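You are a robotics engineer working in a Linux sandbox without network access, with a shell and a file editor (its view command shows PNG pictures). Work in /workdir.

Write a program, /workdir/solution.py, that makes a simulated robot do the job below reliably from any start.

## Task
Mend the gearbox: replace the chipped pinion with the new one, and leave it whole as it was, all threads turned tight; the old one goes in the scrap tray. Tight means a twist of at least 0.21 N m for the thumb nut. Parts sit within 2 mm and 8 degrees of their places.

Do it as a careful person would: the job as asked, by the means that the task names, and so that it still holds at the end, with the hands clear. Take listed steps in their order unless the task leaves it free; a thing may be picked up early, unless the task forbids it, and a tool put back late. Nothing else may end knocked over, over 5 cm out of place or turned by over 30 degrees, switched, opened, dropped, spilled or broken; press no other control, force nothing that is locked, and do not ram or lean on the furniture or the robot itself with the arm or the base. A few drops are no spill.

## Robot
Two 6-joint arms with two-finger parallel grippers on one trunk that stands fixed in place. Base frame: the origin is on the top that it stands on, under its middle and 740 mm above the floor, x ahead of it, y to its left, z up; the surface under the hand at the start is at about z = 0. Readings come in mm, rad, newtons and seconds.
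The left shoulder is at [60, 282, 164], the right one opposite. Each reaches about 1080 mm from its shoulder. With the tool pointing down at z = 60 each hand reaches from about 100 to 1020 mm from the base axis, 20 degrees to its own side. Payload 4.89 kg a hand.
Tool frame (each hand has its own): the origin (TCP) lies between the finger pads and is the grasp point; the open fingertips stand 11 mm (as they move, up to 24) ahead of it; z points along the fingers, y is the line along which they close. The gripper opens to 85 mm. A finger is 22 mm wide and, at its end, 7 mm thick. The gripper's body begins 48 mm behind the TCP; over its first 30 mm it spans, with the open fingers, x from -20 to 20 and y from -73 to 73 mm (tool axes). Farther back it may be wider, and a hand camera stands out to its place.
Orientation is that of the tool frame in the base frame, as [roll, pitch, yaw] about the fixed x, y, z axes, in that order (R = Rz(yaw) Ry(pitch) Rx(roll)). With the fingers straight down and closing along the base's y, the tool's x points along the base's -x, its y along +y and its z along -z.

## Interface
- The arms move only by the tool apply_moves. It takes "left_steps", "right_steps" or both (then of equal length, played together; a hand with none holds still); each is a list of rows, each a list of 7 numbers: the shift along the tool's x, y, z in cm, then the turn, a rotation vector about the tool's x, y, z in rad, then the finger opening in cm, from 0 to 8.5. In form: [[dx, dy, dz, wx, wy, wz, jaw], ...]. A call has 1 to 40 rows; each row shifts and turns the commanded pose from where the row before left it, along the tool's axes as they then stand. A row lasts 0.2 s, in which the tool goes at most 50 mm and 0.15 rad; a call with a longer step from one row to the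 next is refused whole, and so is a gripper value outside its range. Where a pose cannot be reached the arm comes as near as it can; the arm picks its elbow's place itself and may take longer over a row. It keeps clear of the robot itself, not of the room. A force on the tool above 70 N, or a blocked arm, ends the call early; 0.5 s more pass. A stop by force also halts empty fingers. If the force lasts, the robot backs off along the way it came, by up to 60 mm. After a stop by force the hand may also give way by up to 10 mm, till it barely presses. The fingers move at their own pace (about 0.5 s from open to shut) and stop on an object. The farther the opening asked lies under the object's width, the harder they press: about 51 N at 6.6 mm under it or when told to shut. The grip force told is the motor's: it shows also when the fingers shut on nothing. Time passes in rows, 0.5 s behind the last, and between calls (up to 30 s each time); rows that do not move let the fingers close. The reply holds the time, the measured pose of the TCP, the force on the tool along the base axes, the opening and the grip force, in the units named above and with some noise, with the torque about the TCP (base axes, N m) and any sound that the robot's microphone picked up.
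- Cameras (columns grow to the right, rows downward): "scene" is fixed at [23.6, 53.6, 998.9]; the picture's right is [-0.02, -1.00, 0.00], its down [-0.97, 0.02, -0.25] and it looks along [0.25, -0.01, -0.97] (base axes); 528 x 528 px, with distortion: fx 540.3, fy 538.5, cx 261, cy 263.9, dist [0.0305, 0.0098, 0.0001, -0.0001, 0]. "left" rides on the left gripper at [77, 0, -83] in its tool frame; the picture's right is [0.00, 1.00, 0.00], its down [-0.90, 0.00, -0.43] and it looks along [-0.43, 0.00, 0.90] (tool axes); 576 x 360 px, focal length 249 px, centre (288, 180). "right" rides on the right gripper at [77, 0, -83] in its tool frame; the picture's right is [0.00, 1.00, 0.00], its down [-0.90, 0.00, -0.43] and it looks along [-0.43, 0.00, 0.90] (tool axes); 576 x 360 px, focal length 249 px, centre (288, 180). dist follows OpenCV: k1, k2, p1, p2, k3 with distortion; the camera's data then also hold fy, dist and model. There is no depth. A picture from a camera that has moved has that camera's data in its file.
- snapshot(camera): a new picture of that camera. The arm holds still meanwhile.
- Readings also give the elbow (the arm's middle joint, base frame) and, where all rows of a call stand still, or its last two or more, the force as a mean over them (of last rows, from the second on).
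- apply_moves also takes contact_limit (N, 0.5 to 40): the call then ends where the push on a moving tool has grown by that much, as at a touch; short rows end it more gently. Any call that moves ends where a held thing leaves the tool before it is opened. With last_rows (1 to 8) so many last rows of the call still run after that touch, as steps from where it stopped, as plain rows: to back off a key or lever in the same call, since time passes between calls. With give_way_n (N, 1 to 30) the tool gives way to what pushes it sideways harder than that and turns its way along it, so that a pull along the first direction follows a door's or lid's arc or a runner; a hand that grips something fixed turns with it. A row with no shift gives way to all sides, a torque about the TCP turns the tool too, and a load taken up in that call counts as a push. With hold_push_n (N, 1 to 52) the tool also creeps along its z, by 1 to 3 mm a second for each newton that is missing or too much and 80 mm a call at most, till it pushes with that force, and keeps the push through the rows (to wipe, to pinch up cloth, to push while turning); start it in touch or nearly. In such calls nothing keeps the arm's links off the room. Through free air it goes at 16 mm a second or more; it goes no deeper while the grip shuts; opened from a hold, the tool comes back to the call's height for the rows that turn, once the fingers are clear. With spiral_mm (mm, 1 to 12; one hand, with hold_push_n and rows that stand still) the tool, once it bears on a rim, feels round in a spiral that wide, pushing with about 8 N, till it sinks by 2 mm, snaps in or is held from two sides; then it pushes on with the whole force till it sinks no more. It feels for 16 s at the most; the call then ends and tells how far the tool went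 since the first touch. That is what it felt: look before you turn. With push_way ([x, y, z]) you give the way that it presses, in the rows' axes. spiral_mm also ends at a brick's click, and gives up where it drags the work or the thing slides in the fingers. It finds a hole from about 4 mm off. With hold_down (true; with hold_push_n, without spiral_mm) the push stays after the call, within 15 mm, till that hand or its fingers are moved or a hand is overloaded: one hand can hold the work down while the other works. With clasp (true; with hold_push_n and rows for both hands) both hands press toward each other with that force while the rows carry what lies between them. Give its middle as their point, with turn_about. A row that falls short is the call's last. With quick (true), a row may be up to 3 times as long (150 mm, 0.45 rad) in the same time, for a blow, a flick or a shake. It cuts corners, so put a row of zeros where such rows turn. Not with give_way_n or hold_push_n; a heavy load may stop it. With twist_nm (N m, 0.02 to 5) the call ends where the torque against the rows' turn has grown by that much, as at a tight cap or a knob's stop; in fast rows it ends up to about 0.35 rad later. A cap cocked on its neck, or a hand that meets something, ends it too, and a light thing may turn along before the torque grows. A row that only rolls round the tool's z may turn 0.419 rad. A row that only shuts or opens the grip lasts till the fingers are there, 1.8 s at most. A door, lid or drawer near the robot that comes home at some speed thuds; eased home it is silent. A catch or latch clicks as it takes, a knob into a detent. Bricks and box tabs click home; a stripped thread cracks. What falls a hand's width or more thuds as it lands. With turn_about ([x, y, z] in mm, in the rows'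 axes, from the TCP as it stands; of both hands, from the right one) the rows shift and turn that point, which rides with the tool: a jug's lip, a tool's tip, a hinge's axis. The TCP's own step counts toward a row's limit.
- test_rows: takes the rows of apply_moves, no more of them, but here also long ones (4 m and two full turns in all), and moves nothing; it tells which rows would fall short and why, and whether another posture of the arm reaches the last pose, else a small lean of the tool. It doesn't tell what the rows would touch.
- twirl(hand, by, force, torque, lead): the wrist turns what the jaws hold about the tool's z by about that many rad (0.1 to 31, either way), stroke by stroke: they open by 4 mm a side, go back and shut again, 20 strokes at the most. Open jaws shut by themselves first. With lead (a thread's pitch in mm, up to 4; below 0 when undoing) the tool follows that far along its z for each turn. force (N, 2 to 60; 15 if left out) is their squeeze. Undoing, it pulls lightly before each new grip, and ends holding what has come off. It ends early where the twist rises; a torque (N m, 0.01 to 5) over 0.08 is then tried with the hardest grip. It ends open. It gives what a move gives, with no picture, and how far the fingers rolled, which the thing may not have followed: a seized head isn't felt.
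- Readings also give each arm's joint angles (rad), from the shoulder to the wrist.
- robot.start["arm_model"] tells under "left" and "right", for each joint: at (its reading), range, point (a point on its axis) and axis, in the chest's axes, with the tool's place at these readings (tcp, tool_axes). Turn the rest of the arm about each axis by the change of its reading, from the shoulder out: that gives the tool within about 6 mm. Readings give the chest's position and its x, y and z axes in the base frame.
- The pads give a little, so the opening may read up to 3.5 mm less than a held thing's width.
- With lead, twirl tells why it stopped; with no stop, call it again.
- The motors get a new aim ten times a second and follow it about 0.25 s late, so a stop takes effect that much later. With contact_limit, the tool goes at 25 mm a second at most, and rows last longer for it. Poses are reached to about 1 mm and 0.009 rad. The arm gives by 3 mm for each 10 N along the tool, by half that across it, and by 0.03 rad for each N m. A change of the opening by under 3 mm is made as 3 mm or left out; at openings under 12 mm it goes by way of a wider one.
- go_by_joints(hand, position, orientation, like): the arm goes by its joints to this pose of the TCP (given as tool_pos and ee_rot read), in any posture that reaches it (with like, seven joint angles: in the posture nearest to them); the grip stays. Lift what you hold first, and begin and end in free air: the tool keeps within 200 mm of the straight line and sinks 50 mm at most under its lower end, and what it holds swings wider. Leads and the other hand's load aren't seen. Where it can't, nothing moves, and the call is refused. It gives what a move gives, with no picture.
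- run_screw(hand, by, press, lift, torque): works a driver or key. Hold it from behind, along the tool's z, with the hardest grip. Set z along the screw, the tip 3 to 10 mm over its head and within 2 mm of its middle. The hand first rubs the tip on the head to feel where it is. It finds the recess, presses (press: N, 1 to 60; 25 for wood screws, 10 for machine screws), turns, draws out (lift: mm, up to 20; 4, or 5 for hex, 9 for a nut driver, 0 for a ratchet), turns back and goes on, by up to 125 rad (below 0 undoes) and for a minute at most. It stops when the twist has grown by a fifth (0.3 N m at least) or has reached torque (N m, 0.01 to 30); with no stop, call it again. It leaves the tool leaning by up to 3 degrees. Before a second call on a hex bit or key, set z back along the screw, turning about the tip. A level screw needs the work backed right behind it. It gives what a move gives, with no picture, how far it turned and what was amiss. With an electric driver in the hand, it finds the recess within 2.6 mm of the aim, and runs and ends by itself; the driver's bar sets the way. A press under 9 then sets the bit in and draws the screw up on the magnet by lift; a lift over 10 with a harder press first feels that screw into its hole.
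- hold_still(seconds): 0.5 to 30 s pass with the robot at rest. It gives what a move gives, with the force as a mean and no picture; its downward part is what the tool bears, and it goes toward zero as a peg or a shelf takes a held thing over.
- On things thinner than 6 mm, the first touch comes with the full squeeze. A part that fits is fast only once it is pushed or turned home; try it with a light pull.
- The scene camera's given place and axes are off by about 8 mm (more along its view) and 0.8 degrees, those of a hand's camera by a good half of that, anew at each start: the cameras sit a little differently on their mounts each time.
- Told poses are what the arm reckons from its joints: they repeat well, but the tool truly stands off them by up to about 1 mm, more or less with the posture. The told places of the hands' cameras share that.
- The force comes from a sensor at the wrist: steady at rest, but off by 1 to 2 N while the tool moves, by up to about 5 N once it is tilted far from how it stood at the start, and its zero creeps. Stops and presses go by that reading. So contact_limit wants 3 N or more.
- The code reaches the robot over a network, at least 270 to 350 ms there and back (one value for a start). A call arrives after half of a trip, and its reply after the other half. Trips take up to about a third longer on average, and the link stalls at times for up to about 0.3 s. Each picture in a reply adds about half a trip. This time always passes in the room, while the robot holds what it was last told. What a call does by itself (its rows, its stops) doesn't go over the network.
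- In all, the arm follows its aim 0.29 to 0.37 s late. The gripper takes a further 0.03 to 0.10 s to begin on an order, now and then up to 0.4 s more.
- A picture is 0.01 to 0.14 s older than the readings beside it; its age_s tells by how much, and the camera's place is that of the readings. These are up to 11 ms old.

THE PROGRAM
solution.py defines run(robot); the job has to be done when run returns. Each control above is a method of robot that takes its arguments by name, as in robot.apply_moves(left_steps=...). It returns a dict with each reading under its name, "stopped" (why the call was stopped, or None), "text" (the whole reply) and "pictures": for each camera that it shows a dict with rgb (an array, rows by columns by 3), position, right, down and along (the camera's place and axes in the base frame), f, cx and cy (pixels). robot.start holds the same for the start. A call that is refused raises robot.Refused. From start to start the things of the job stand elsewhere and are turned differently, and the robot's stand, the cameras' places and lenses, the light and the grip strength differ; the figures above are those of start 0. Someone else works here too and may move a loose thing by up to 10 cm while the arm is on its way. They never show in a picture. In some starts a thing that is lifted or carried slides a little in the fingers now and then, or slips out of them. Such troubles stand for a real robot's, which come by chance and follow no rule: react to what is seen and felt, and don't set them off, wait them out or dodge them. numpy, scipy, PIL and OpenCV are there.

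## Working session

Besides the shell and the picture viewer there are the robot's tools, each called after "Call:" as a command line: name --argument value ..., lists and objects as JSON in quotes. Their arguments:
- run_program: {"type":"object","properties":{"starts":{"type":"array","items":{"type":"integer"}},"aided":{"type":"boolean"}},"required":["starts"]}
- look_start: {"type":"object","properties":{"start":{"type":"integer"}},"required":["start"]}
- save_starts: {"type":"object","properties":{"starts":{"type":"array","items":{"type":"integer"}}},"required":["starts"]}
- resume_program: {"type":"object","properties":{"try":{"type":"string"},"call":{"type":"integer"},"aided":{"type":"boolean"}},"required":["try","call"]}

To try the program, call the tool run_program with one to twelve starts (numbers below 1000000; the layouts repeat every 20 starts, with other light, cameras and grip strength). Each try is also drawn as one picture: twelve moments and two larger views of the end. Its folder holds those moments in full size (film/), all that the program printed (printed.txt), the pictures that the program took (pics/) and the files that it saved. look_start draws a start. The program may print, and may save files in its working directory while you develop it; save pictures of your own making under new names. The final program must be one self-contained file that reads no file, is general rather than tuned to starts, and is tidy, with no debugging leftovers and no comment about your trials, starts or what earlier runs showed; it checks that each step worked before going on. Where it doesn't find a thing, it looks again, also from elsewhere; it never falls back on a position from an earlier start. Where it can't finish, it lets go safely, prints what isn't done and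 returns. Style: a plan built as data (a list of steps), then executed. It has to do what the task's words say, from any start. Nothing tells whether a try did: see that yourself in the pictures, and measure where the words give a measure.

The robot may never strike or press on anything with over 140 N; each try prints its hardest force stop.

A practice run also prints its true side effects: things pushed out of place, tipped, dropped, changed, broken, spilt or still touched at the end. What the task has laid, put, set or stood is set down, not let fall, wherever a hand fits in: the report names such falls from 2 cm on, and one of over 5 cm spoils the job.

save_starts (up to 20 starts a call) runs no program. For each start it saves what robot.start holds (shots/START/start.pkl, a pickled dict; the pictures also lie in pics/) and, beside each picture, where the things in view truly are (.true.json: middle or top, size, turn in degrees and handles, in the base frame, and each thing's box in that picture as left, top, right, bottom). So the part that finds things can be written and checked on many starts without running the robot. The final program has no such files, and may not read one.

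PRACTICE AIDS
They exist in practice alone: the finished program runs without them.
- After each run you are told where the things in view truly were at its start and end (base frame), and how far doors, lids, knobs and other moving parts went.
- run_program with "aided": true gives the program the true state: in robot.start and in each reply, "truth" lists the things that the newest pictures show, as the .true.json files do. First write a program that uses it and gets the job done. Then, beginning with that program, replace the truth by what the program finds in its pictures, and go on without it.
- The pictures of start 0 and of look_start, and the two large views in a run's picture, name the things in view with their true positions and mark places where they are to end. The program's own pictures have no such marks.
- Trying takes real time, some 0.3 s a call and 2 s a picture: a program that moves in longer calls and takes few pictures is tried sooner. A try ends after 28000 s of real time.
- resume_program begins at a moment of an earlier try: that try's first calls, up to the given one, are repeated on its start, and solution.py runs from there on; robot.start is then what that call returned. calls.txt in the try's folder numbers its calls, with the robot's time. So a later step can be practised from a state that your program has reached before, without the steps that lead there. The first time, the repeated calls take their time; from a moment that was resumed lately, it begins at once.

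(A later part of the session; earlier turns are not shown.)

View /tmp/a.png

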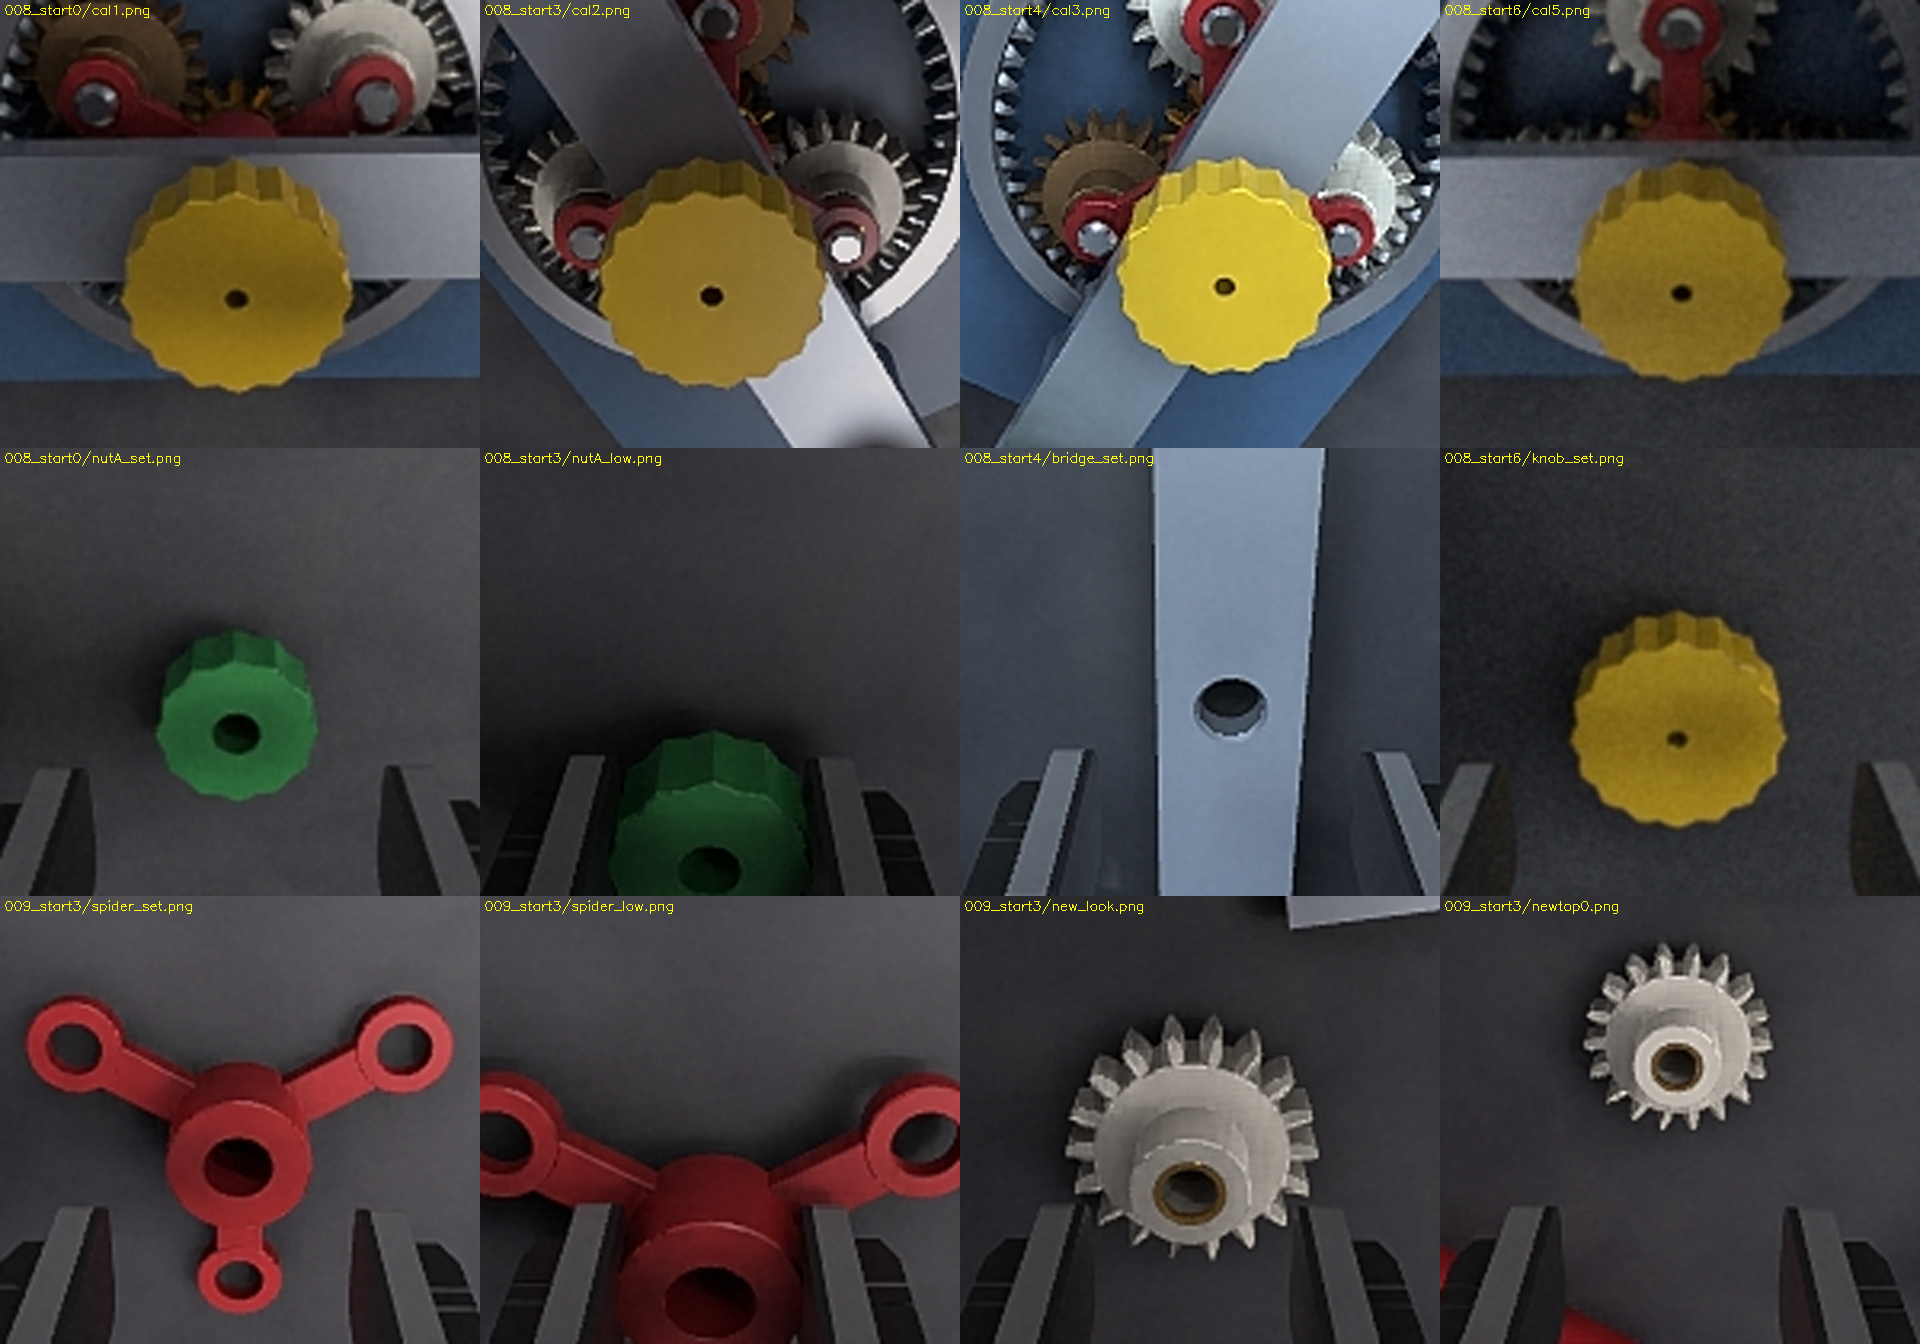

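```bash
cd /workdir; ls; ls dev runs shots | head -100; cat dev/base1.py
```

```text
dev
pics
runs
shots
solution.py
start0
dev:
base0.py
base1.py
e1.py
e10.py
e11.py
e12.py
e2.py
e3.py
e4.py
e5.py
e6.py
e7.py
e8.py
e9.py
mont.py

runs:
002_start0
003_start0
004_start0
005_start0
006_start1
007_start1
007_start14
007_start17
008_start0
008_start3
008_start4
008_start6
009_start3
010_start3
011_start3
012_start3
013_start3
014_start0
014_start4
014_start7

shots:
0
1
10
11
12
13
14
15
16
17
18
19
2
3
4
5
6
7
8
9
import numpy as np, cv2, pickle
from scipy.spatial.transform import Rotation as Rot
_log=open('log.txt','w',buffering=1)
_print=print
def print(*a,**k): _print(*a,**k,file=_log)
DOWN = np.diag([-1., 1., -1.])
def Rz(a): return Rot.from_euler('z', a, degrees=True).as_matrix()
def Ry(a): return Rot.from_euler('y', a, degrees=True).as_matrix()
def Rx(a): return Rot.from_euler('x', a, degrees=True).as_matrix()
def tip(w): return np.sqrt(57**2-(w/2-6.3)**2)-33
class Arm:
    def __init__(s, robot, hand):
        s.r = robot; s.h = hand; s.jaw = min(85., robot.start[hand+'_gripper_width'])
        if robot.start[hand+'_finger_force']>10: s.jaw=max(0,s.jaw-8)
        s.take(robot.start)
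    def take(s, r, tag=None):
        h=s.h; s.last=r
        s.p = np.array(r[h+'_tool_pos'], float); s.R = Rot.from_euler('xyz', r[h+'_ee_rot']).as_matrix()
        M=s.R@DOWN; y=np.degrees(np.arctan2(M[1,0],M[0,0])); j=r[h+'_joint angles']
        s.yaw=y+360*np.round((np.degrees(j[6]-j[0])-y)/360); s.j=j
        s.F=np.array(r.get(h+'_mean force', r[h+'_force'])); s.w=r[h+'_gripper_width']
        if tag:
            print('%-10s t%.1f p'%(tag, r['clock']), r[h+'_tool_pos'], 'yaw %.1f lean'%s.yaw, np.round(np.degrees(s.R[:2,2]),2), 'F', s.F, 'T', r[h+'_wrist_torque'], 'w', s.w, 'g', r[h+'_finger_force'])
            extra = [l for l in r['text'].split('\n') if not l.startswith(('left_', 'right_', 'chest', 'clock')) and 'joints allow' not in l]
            if extra: print('           ', extra)
        if 'out of reach' in r['text']: raise RuntimeError('reach')
        return r
    def rows(s, rows, tag='rows', **kw):
        rows=[[float(v) for v in x] for x in rows]
        while rows:
            r=s.take(s.r.apply_moves(**{s.h+'_steps': rows[:40]}, **kw), tag); rows=rows[40:]
            if r['stopped']: break
        return s.last
    def go(s, p=None, yaw=None, jaw=None, lean=None, step=40., pad=0, tag='go', **kw):
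        p = s.p if p is None else np.asarray(p, float); yaw = s.yaw if yaw is None else yaw
        if jaw is not None: s.jaw = jaw
        L0=Rot.from_matrix(Rz(-s.yaw)@s.R@DOWN).as_rotvec(); L1=np.zeros(3) if lean is None else np.radians(lean)
        d=p-s.p; n=int(max(1,np.ceil(np.linalg.norm(d)/step), np.ceil(np.hypot(np.radians(yaw-s.yaw),np.linalg.norm(L1-L0))/0.14)))
        rows=[]; Rc=s.R
        for i in range(1,n+1):
            Rn=Rz(s.yaw+(yaw-s.yaw)*i/n)@Rot.from_rotvec(L0+(L1-L0)*i/n).as_matrix()@DOWN
            rows.append([*(Rc.T@d/n/10), *Rot.from_matrix(Rc.T@Rn).as_rotvec(), s.jaw/10]); Rc=Rn
        return s.rows(rows+[[0,0,0,0,0,0,s.jaw/10]]*pad, tag, **kw)
    def dz(s, d, step=40., pad=0, tag='dz', **kw):
        n=int(np.ceil(abs(d)/step))
        return s.rows([[0,0,-d/n/10,0,0,0,s.jaw/10]]*n+[[0,0,0,0,0,0,s.jaw/10]]*pad, tag, **kw)
    def grip(s, jaw, pad=0):
        s.jaw=jaw; return s.rows([[0,0,0,0,0,0,jaw/10]]*(1+pad), 'grip')
    def snap(s, name, names=(), cam=None):
        cam = cam or s.h
        r = s.r.snapshot(camera=cam); pic = r['pictures'][cam]
        pickle.dump({'pic': pic, 'p': s.p, 'R': s.R, 'w':s.w, 'truth': r.get('truth')}, open(name+'.pkl', 'wb'))
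        cv2.imwrite(name+'.png', pic['rgb'][..., ::-1]); truth(r,names)
        return r
    def call(s, name, **kw): return s.take(getattr(s.r, name)(**kw), name)
def truth(r, names):
    for t in r.get('truth') or []:
        if any(n in t['name'] for n in names): print('             TRUE', t['name'], t.get('centre', t.get('top')), 'yaw', t['yaw'], 'tilt', t.get('tilt'), t.get('foot_top_z'))
```

```bash
cd /workdir; cat dev/e12.py; ls runs/008_start0 runs/009_start3 runs/010_start3 runs/011_start3; cat shots/0/pics/*scene.true.json | head -150
```

```text
def run(robot):
    a = Arm(robot, 'left'); b = Arm(robot, 'right')
    G = np.array([t['centre'] for t in robot.start['truth'] if t['name']=='ring gear'][0]); G[2]=0
    b.go([b.p[0],b.p[1],480]); b.go([330,-160,680])
    a.go([400,250,330]); a.go(G+[0,95,150],0,jaw=44)
    Z=[0,0,0,0,0,0]
    a.go(G+[0,95,103],pad=1); a.grip(22)
    for t in (0.1,0.2):
        a.rows([[0,0,0,0,0,-0.02,2.2]]*12,'undo',twist_nm=t); a.snap('t',['nut'])
    a.rows([[0,0,0,0,0,-0.2,2.2]]*6,'undo'); a.snap('t',['nut'])
    a.call('twirl',hand='left',by=3,force=30,torque=0.3,lead=1.25); a.snap('t',['nut'])
    a.call('twirl',hand='left',by=3,force=60,torque=0.45,lead=1.25); a.snap('t',['nut'])
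    a.grip(0)
    a.rows([[0,0,0,0,0,0.05,0]]*20,'force'); a.snap('t',['nut'])
    a.grip(44)
    a.go(G+[0,95,150],0,jaw=44); a.go(G+[0,-95,150],0,jaw=44); a.go(G+[0,-95,103],pad=1); a.grip(22)
    a.rows([[0,0,0,0,0,-0.2,2.2]]*6,'undo'); a.snap('t',['nut'])
    for t in (0.1,0.2,0.3,0.3,0.4):
        a.rows([[0,0,0,0,0,0.04,2.2]]*40,'tight%.1f'%t,twist_nm=t); a.grip(40); a.grip(22); a.snap('t',['nut'])
runs/008_start0:
bridge_grip.pkl
bridge_grip.png
bridge_low.pkl
bridge_low.png
bridge_pre.pkl
bridge_pre.png
bridge_set.pkl
bridge_set.png
bridge_up.pkl
bridge_up.png
cal0.pkl
cal0.png
cal1.pkl
cal1.png
cal2.pkl
cal2.png
cal3.pkl
cal3.png
cal4.pkl
cal4.png
cal5.pkl
cal5.png
cal6.pkl
cal6.png
cal7.pkl
cal7.png
cal8.pkl
cal8.png
calls.txt
film
film.png
knob_grip.pkl
knob_grip.png
knob_low.pkl
knob_low.png
knob_pre.pkl
knob_pre.png
knob_set.pkl
knob_set.png
knob_up.pkl
knob_up.png
kp0.pkl
kp0.png
kp1.pkl
kp1.png
kp2.pkl
kp2.png
kp3.pkl
kp3.png
kp4.pkl
kp4.png
kp5.pkl
kp5.png
nutA_grip.pkl
nutA_grip.png
nutA_low.pkl
nutA_low.png
nutA_pre.pkl
nutA_pre.png
nutA_set.pkl
nutA_set.png
nutA_up.pkl
nutA_up.png
nutB_grip.pkl
nutB_grip.png
nutB_low.pkl
nutB_low.png
nutB_pre.pkl
nutB_pre.png
nutB_set.pkl
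nutB_set.png
nutB_up.pkl
nutB_up.png
open0.pkl
open0.png
open1.pkl
open1.png
open2.pkl
open2.png
open3.pkl
open3.png
pics
printed.txt
solution.py

runs/009_start3:
bare0.pkl
bare0.png
calls.txt
chipped_grip.pkl
chipped_grip.png
chipped_look.pkl
chipped_look.png
chipped_low.pkl
chipped_low.png
chipped_pre.pkl
chipped_pre.png
chipped_set.pkl
chipped_set.png
chipped_up.pkl
chipped_up.png
film
film.png
gap0.pkl
gap0.png
gap1.pkl
gap1.png
gap2.pkl
gap2.png
log.txt
new_grip.pkl
new_grip.png
new_in.pkl
new_in.png
new_look.pkl
new_look.png
new_over.pkl
new_over.png
new_pre.pkl
new_pre.png
newtop0.pkl
newtop0.png
newtop1.pkl
newtop1.png
pics
printed.txt
solution.py
spider_grip.pkl
spider_grip.png
spider_look.pkl
spider_look.png
spider_low.pkl
spider_low.png
spider_pre.pkl
spider_pre.png
spider_set.pkl
spider_set.png
spider_up.pkl
spider_up.png

runs/010_start3:
bridge2_grip.pkl
bridge2_grip.png
bridge2_in.pkl
bridge2_in.png
bridge2_look.pkl
bridge2_look.png
bridge2_over.pkl
bridge2_over.png
bridge2_pre.pkl
bridge2_pre.png
calls.txt
film
film.png
log.txt
nt0.pkl
nt0.png
nt1.pkl
nt1.png
nt2.pkl
nt2.png
nt3.pkl
nt3.png
nutA2_grip.pkl
nutA2_grip.png
nutA2_in.pkl
nutA2_in.png
nutA2_look.pkl
nutA2_look.png
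nutA2_over.pkl
nutA2_over.png
nutA2_pre.pkl
nutA2_pre.png
nutA2_pull.pkl
nutA2_pull.png
pics
printed.txt
solution.py
spider2_grip.pkl
spider2_grip.png
spider2_in.pkl
spider2_in.png
spider2_look.pkl
spider2_look.png
spider2_over.pkl
spider2_over.png
spider2_pre.pkl
spider2_pre.png

runs/011_start3:
calls.txt
film
film.png
log.txt
nt0.pkl
nt0.png
nt1.pkl
nt1.png
nt2.pkl
nt2.png
nt3.pkl
nt3.png
nutA2_grip.pkl
nutA2_grip.png
nutA2_in.pkl
nutA2_in.png
nutA2_look.pkl
nutA2_look.png
nutA2_over.pkl
nutA2_over.png
nutA2_pre.pkl
nutA2_pre.png
nutA2_pull.pkl
nutA2_pull.png
pics
printed.txt
solution.py
{"time_s": 0.0, "things": [{"name": "ring gear", "centre": [300.0, 120.0, 25.0], "size": [144.0, 144.0, 18.0], "yaw": -90.0, "tilt": 0, "foot_top_z": [16.0, 34.0], "box": [180, 208, 259, 285]}, {"name": "sun gear", "centre": [300.0, 120.0, 49.0], "size": [34.0, 34.0, 86.0], "yaw": -90.0, "tilt": 0, "foot_top_z": [6.0, 92.0], "box": [212, 249, 228, 257]}, {"name": "pinion", "centre": [313.0, -100.0, 14.0], "size": [50.0, 49.0, 28.0], "yaw": 110.0, "tilt": 0, "foot_top_z": [0.0, 28.0], "box": [324, 227, 351, 253]}, {"name": "pinion", "centre": [338.0, 120.0, 30.0], "size": [50.0, 49.0, 28.0], "yaw": 10.0, "tilt": 0, "foot_top_z": [16.0, 44.0], "box": [206, 214, 233, 230]}, {"name": "pinion", "centre": [281.0, 152.0, 30.0], "size": [50.0, 49.0, 28.0], "yaw": 130.0, "tilt": 0, "foot_top_z": [16.0, 44.0], "box": [188, 248, 216, 270]}, {"name": "pin spider", "centre": [309.0, 120.0, 54.0], "size": [84.0, 75.0, 20.0], "yaw": -90.0, "tilt": 0, "foot_top_z": [44.0, 64.0], "box": [196, 218, 243, 258]}, {"name": "bearing bridge", "centre": [300.0, 120.0, 71.0], "size": [220.0, 30.0, 10.0], "yaw": -90.0, "tilt": 0, "foot_top_z": [66.0, 76.0], "box": [155, 229, 281, 249]}, {"name": "thumb nut", "centre":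 [300.0, 215.0, 87.0], "size": [30.0, 30.0, 21.0], "yaw": -90.0, "tilt": 0, "foot_top_z": [76.0, 97.0], "box": [153, 227, 172, 246]}, {"name": "thumb nut", "centre": [300.0, 25.0, 87.0], "size": [30.0, 30.0, 21.0], "yaw": -90.0, "tilt": 0, "foot_top_z": [76.0, 97.0], "box": [263, 226, 281, 244]}, {"name": "drive knob", "centre": [300.0, 120.0, 94.0], "size": [42.0, 42.0, 28.0], "yaw": -90.0, "tilt": 0, "foot_top_z": [80.0, 108.0], "box": [205, 221, 229, 247]}, {"name": "chipped pinion", "centre": [281.0, 88.0, 30.0], "size": [50.0, 49.0, 28.0], "yaw": -110.0, "tilt": 0, "foot_top_z": [16.0, 44.0], "box": [224, 248, 251, 270]}, {"name": "scrap tray", "top": [177.0, -96.0, 4.0], "size": [114.0, 94.0], "yaw": -125.0}, {"name": "gearbox leaflet", "centre": [585.0, 116.0, 133.0], "size": [420.0, 193.0, 265.0], "yaw": -77.0, "tilt": 0, "foot_top_z": [0.0, 265.0], "box": [71, -6, 337, 180]}, {"name": "shim carton", "centre": [710.0, 450.0, 22.0], "size": [85.0, 85.0, 44.0], "yaw": -96.0, "tilt": 0, "foot_top_z": [0.0, 44.0], "box": [26, 30, 81, 81]}, {"name": "circlip carton", "centre": [710.0, -210.0, 30.0], "size": [85.0, 65.0, 60.0], "yaw": -86.0, "tilt": 0, "foot_top_z": [0.0, 60.0], "box": [358, 32, 408, 71]}, {"name": "seal carton", "centre": [710.0, 565.0, 26.0], "size": [85.0, 75.0, 52.0], "yaw": -91.0, "tilt": 0, "foot_top_z": [0.0, 52.0], "box": [-10, 44, 26, 78]}]}
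```

View /workdir/start0/pics/000_scene.png

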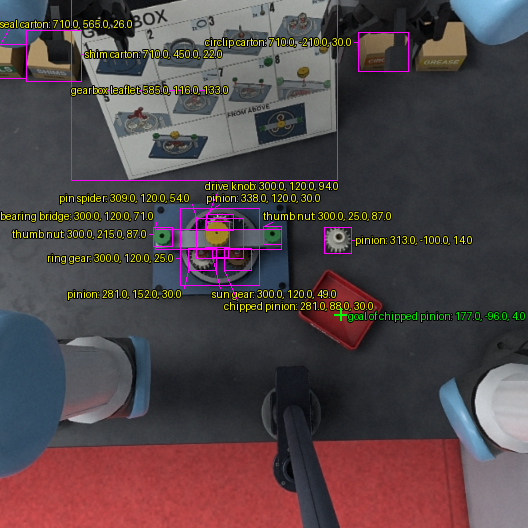

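```bash
cd /workdir; python3 dev/mont.py /tmp/m1.png 3 1 - runs/008_start0/cal{0,1,2,3,4,5,6,7,8}.png; cat dev/e8.py; cat dev/e9.py; cat dev/mont.py
```

```text
def run(robot):
    a = Arm(robot, 'left')
    G = np.array([300.,120,0])
    def pick(name,xy,z,yaw,w,zc=140,extra=12):
        a.go([a.p[0],a.p[1],zc]); a.go([xy[0],xy[1],zc],yaw,jaw=w+extra); a.go([xy[0],xy[1],z+30]); a.snap(name+'_look'); a.go([xy[0],xy[1],z],pad=1); a.snap(name+'_pre'); a.grip(w-8); a.snap(name+'_grip')
        a.go([a.p[0],a.p[1],zc],step=20)
    def over(name,xy,z,yaw):
        a.go([xy[0],xy[1],140],yaw,step=25); a.go([xy[0],xy[1],z],yaw,step=20); a.go([xy[0],xy[1],z],yaw,pad=1); a.snap(name+'_over',[name[:3]])
    a.grip(34)
    pick('spider2',[330.3,520.2],31,0,28)
    over('spider2',G,128,0)
    a.dz(-60,step=2,contact_limit=4,tag='insert'); a.snap('spider2_in',['spider'])
    a.grip(42)
    pick('bridge2',[149.7,40.6],23.5,-90,30)
    over('bridge2',G,120,-90)
    a.dz(-40,step=2,contact_limit=6,tag='insert'); a.snap('bridge2_in',['bridge'])
    a.grip(44)
    pick('nutA2',[330,379.5],28,0,30)
    a.go(G+[0,95,140],0,step=25)
    y0=165-np.degrees(a.j[0])
    over('nutA2',G+[0,95,0],122,y0)
    a.dz(-20,step=1,contact_limit=3,tag='insert'); a.snap('nutA2_in',['nut'])
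    a.dz(-1,pad=2)
    Z=[0,0,0,0,0,0]
    for k in range(4):
        a.rows([[0,0,0,0,0,0.419,2.2]]*3+[Z+[2.2]]*2,'turn'); a.snap('nt%d'%k,['nut'])
    a.dz(4,step=1.2,pad=2,tag='pull')
    a.snap('nutA2_pull',['nut'])
def run(robot):
    a = Arm(robot, 'left')
    G = np.array([300.,120,0])
    def pick(name,xy,z,yaw,w,zc=140,extra=12):
        a.go([a.p[0],a.p[1],zc]); a.go([xy[0],xy[1],zc],yaw,jaw=w+extra); a.go([xy[0],xy[1],z+30]); a.snap(name+'_look'); a.go([xy[0],xy[1],z],pad=1); a.snap(name+'_pre'); a.grip(w-8); a.snap(name+'_grip')
        a.go([a.p[0],a.p[1],zc],step=20)
    def over(name,xy,z,yaw):
        a.go([xy[0],xy[1],140],yaw,step=25); a.go([xy[0],xy[1],z],yaw,step=20); a.go([xy[0],xy[1],z],yaw,pad=1); a.snap(name+'_over',[name[:3]])
    pick('nutA2',[391,386],28,0,30)
    a.go(G+[0,95,140],0,step=25)
    y0=165-np.degrees(a.j[0])
    over('nutA2',G+[0,95,0],122,y0)
    a.dz(-20,step=1,contact_limit=3,tag='insert'); a.snap('nutA2_in',['nut'])
    a.dz(-1,pad=2)
    Z=[0,0,0,0,0,0]
    for k in range(4):
        a.rows([[0,0,0,0,0,0.419,2.2]]*3+[Z+[2.2]]*2,'turn'); a.snap('nt%d'%k,['nut'])
    a.dz(4,step=1.2,pad=2,tag='pull')
    a.snap('nutA2_pull',['nut'])
import sys, cv2, numpy as np
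# usage: mont.py out cols scale [crop x0,y0,x1,y1|-] files...
out, cols, sc, crop = sys.argv[1], int(sys.argv[2]), float(sys.argv[3]), sys.argv[4]
ims=[]
for f in sys.argv[5:]:
    im=cv2.imread(f)
    if crop!='-':
        x0,y0,x1,y1=map(int,crop.split(',')); im=im[y0:y1,x0:x1]
    im=cv2.resize(im,None,fx=sc,fy=sc,interpolation=cv2.INTER_CUBIC)
    cv2.putText(im,'/'.join(f.split('/')[-2:])[-40:],(4,14),0,0.45,(0,255,255),1)
    ims.append(im)
h=max(i.shape[0] for i in ims); w=max(i.shape[1] for i in ims)
rows=(len(ims)+cols-1)//cols
W=np.zeros((rows*h,cols*w,3),np.uint8)
for k,im in enumerate(ims): W[(k//cols)*h:(k//cols)*h+im.shape[0],(k%cols)*w:(k%cols)*w+im.shape[1]]=im
cv2.imwrite(out,W)
```

View /tmp/m1.png

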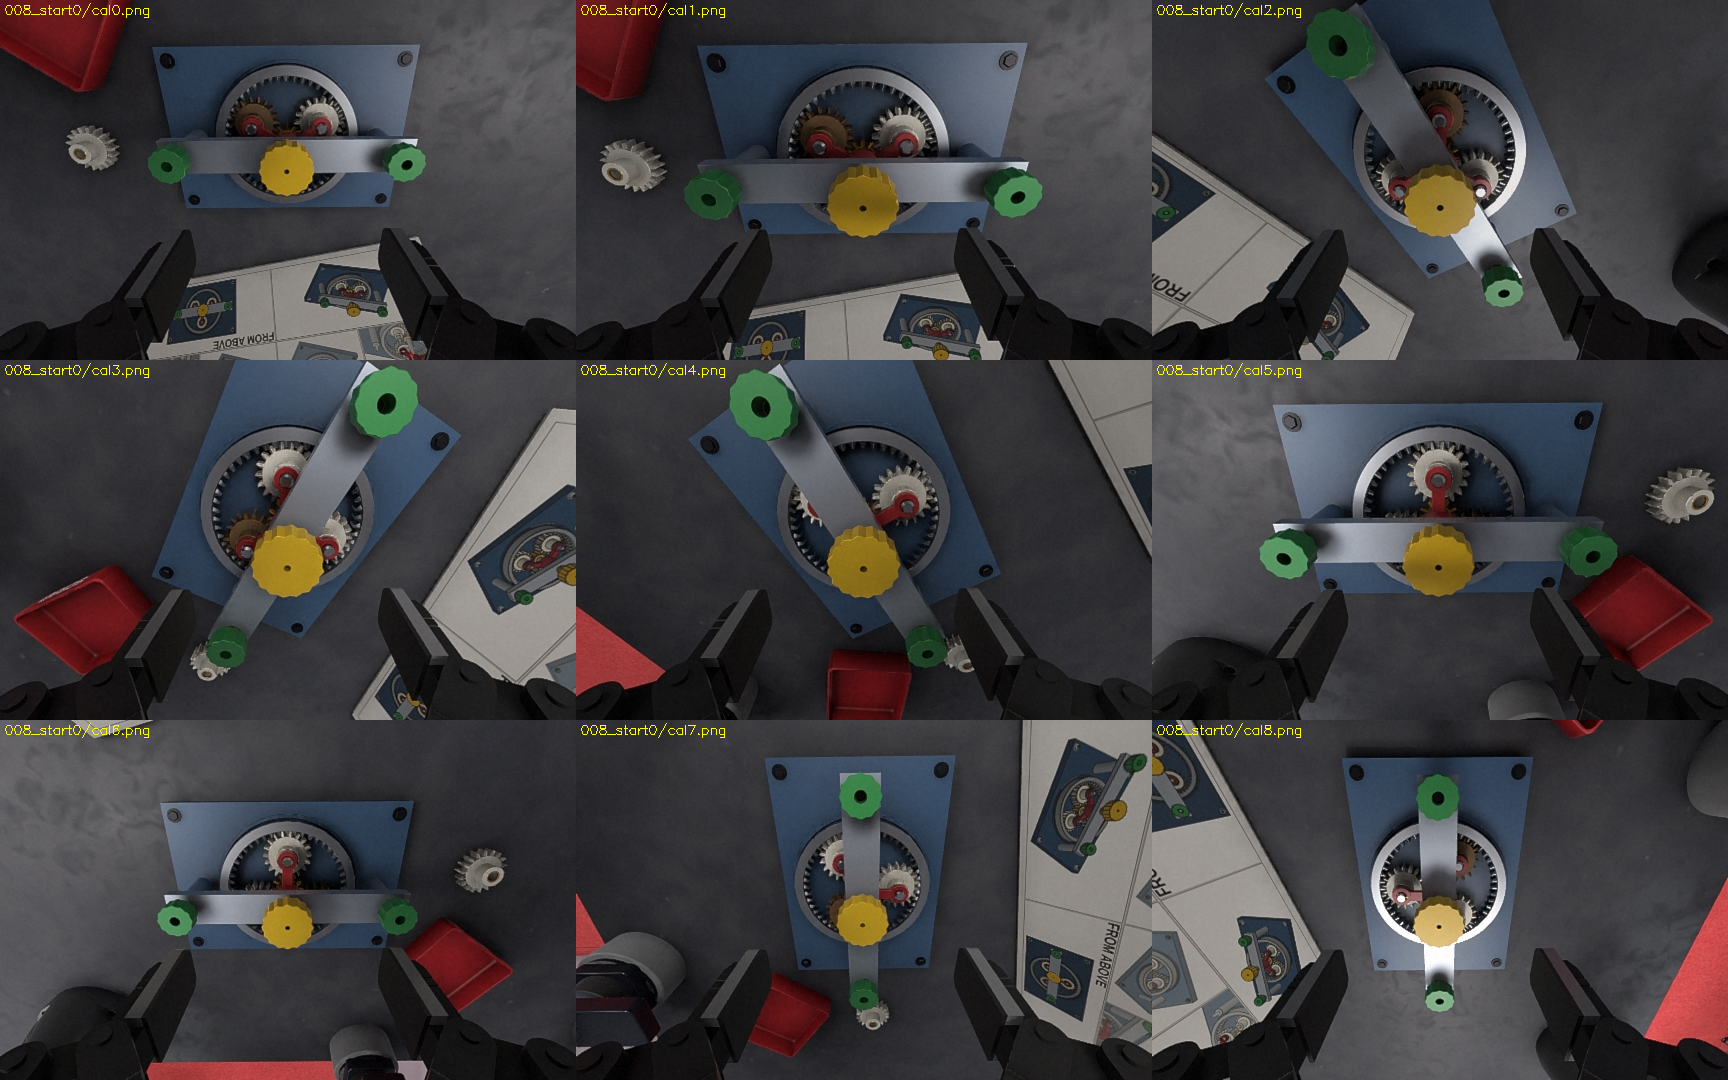

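```bash
cd /workdir; python3 dev/mont.py /tmp/m1.png 3 1 - runs/009_start3/{spider_look,spider_pre,spider_up,bare0,chipped_look,chipped_up,gap0,gap1,newtop0,new_look,new_grip,new_over}.png;  python3 dev/mont.py /tmp/m2.png 3 1 - runs/010_start3/{spider2_look,spider2_over,spider2_in,bridge2_look,bridge2_pre,bridge2_over,bridge2_in,nutA2_look}.png runs/011_start3/{nutA2_over,nutA2_in}.png runs/008_start6/{knob_pre,knob_up}.png
```

```text
(no output)
```

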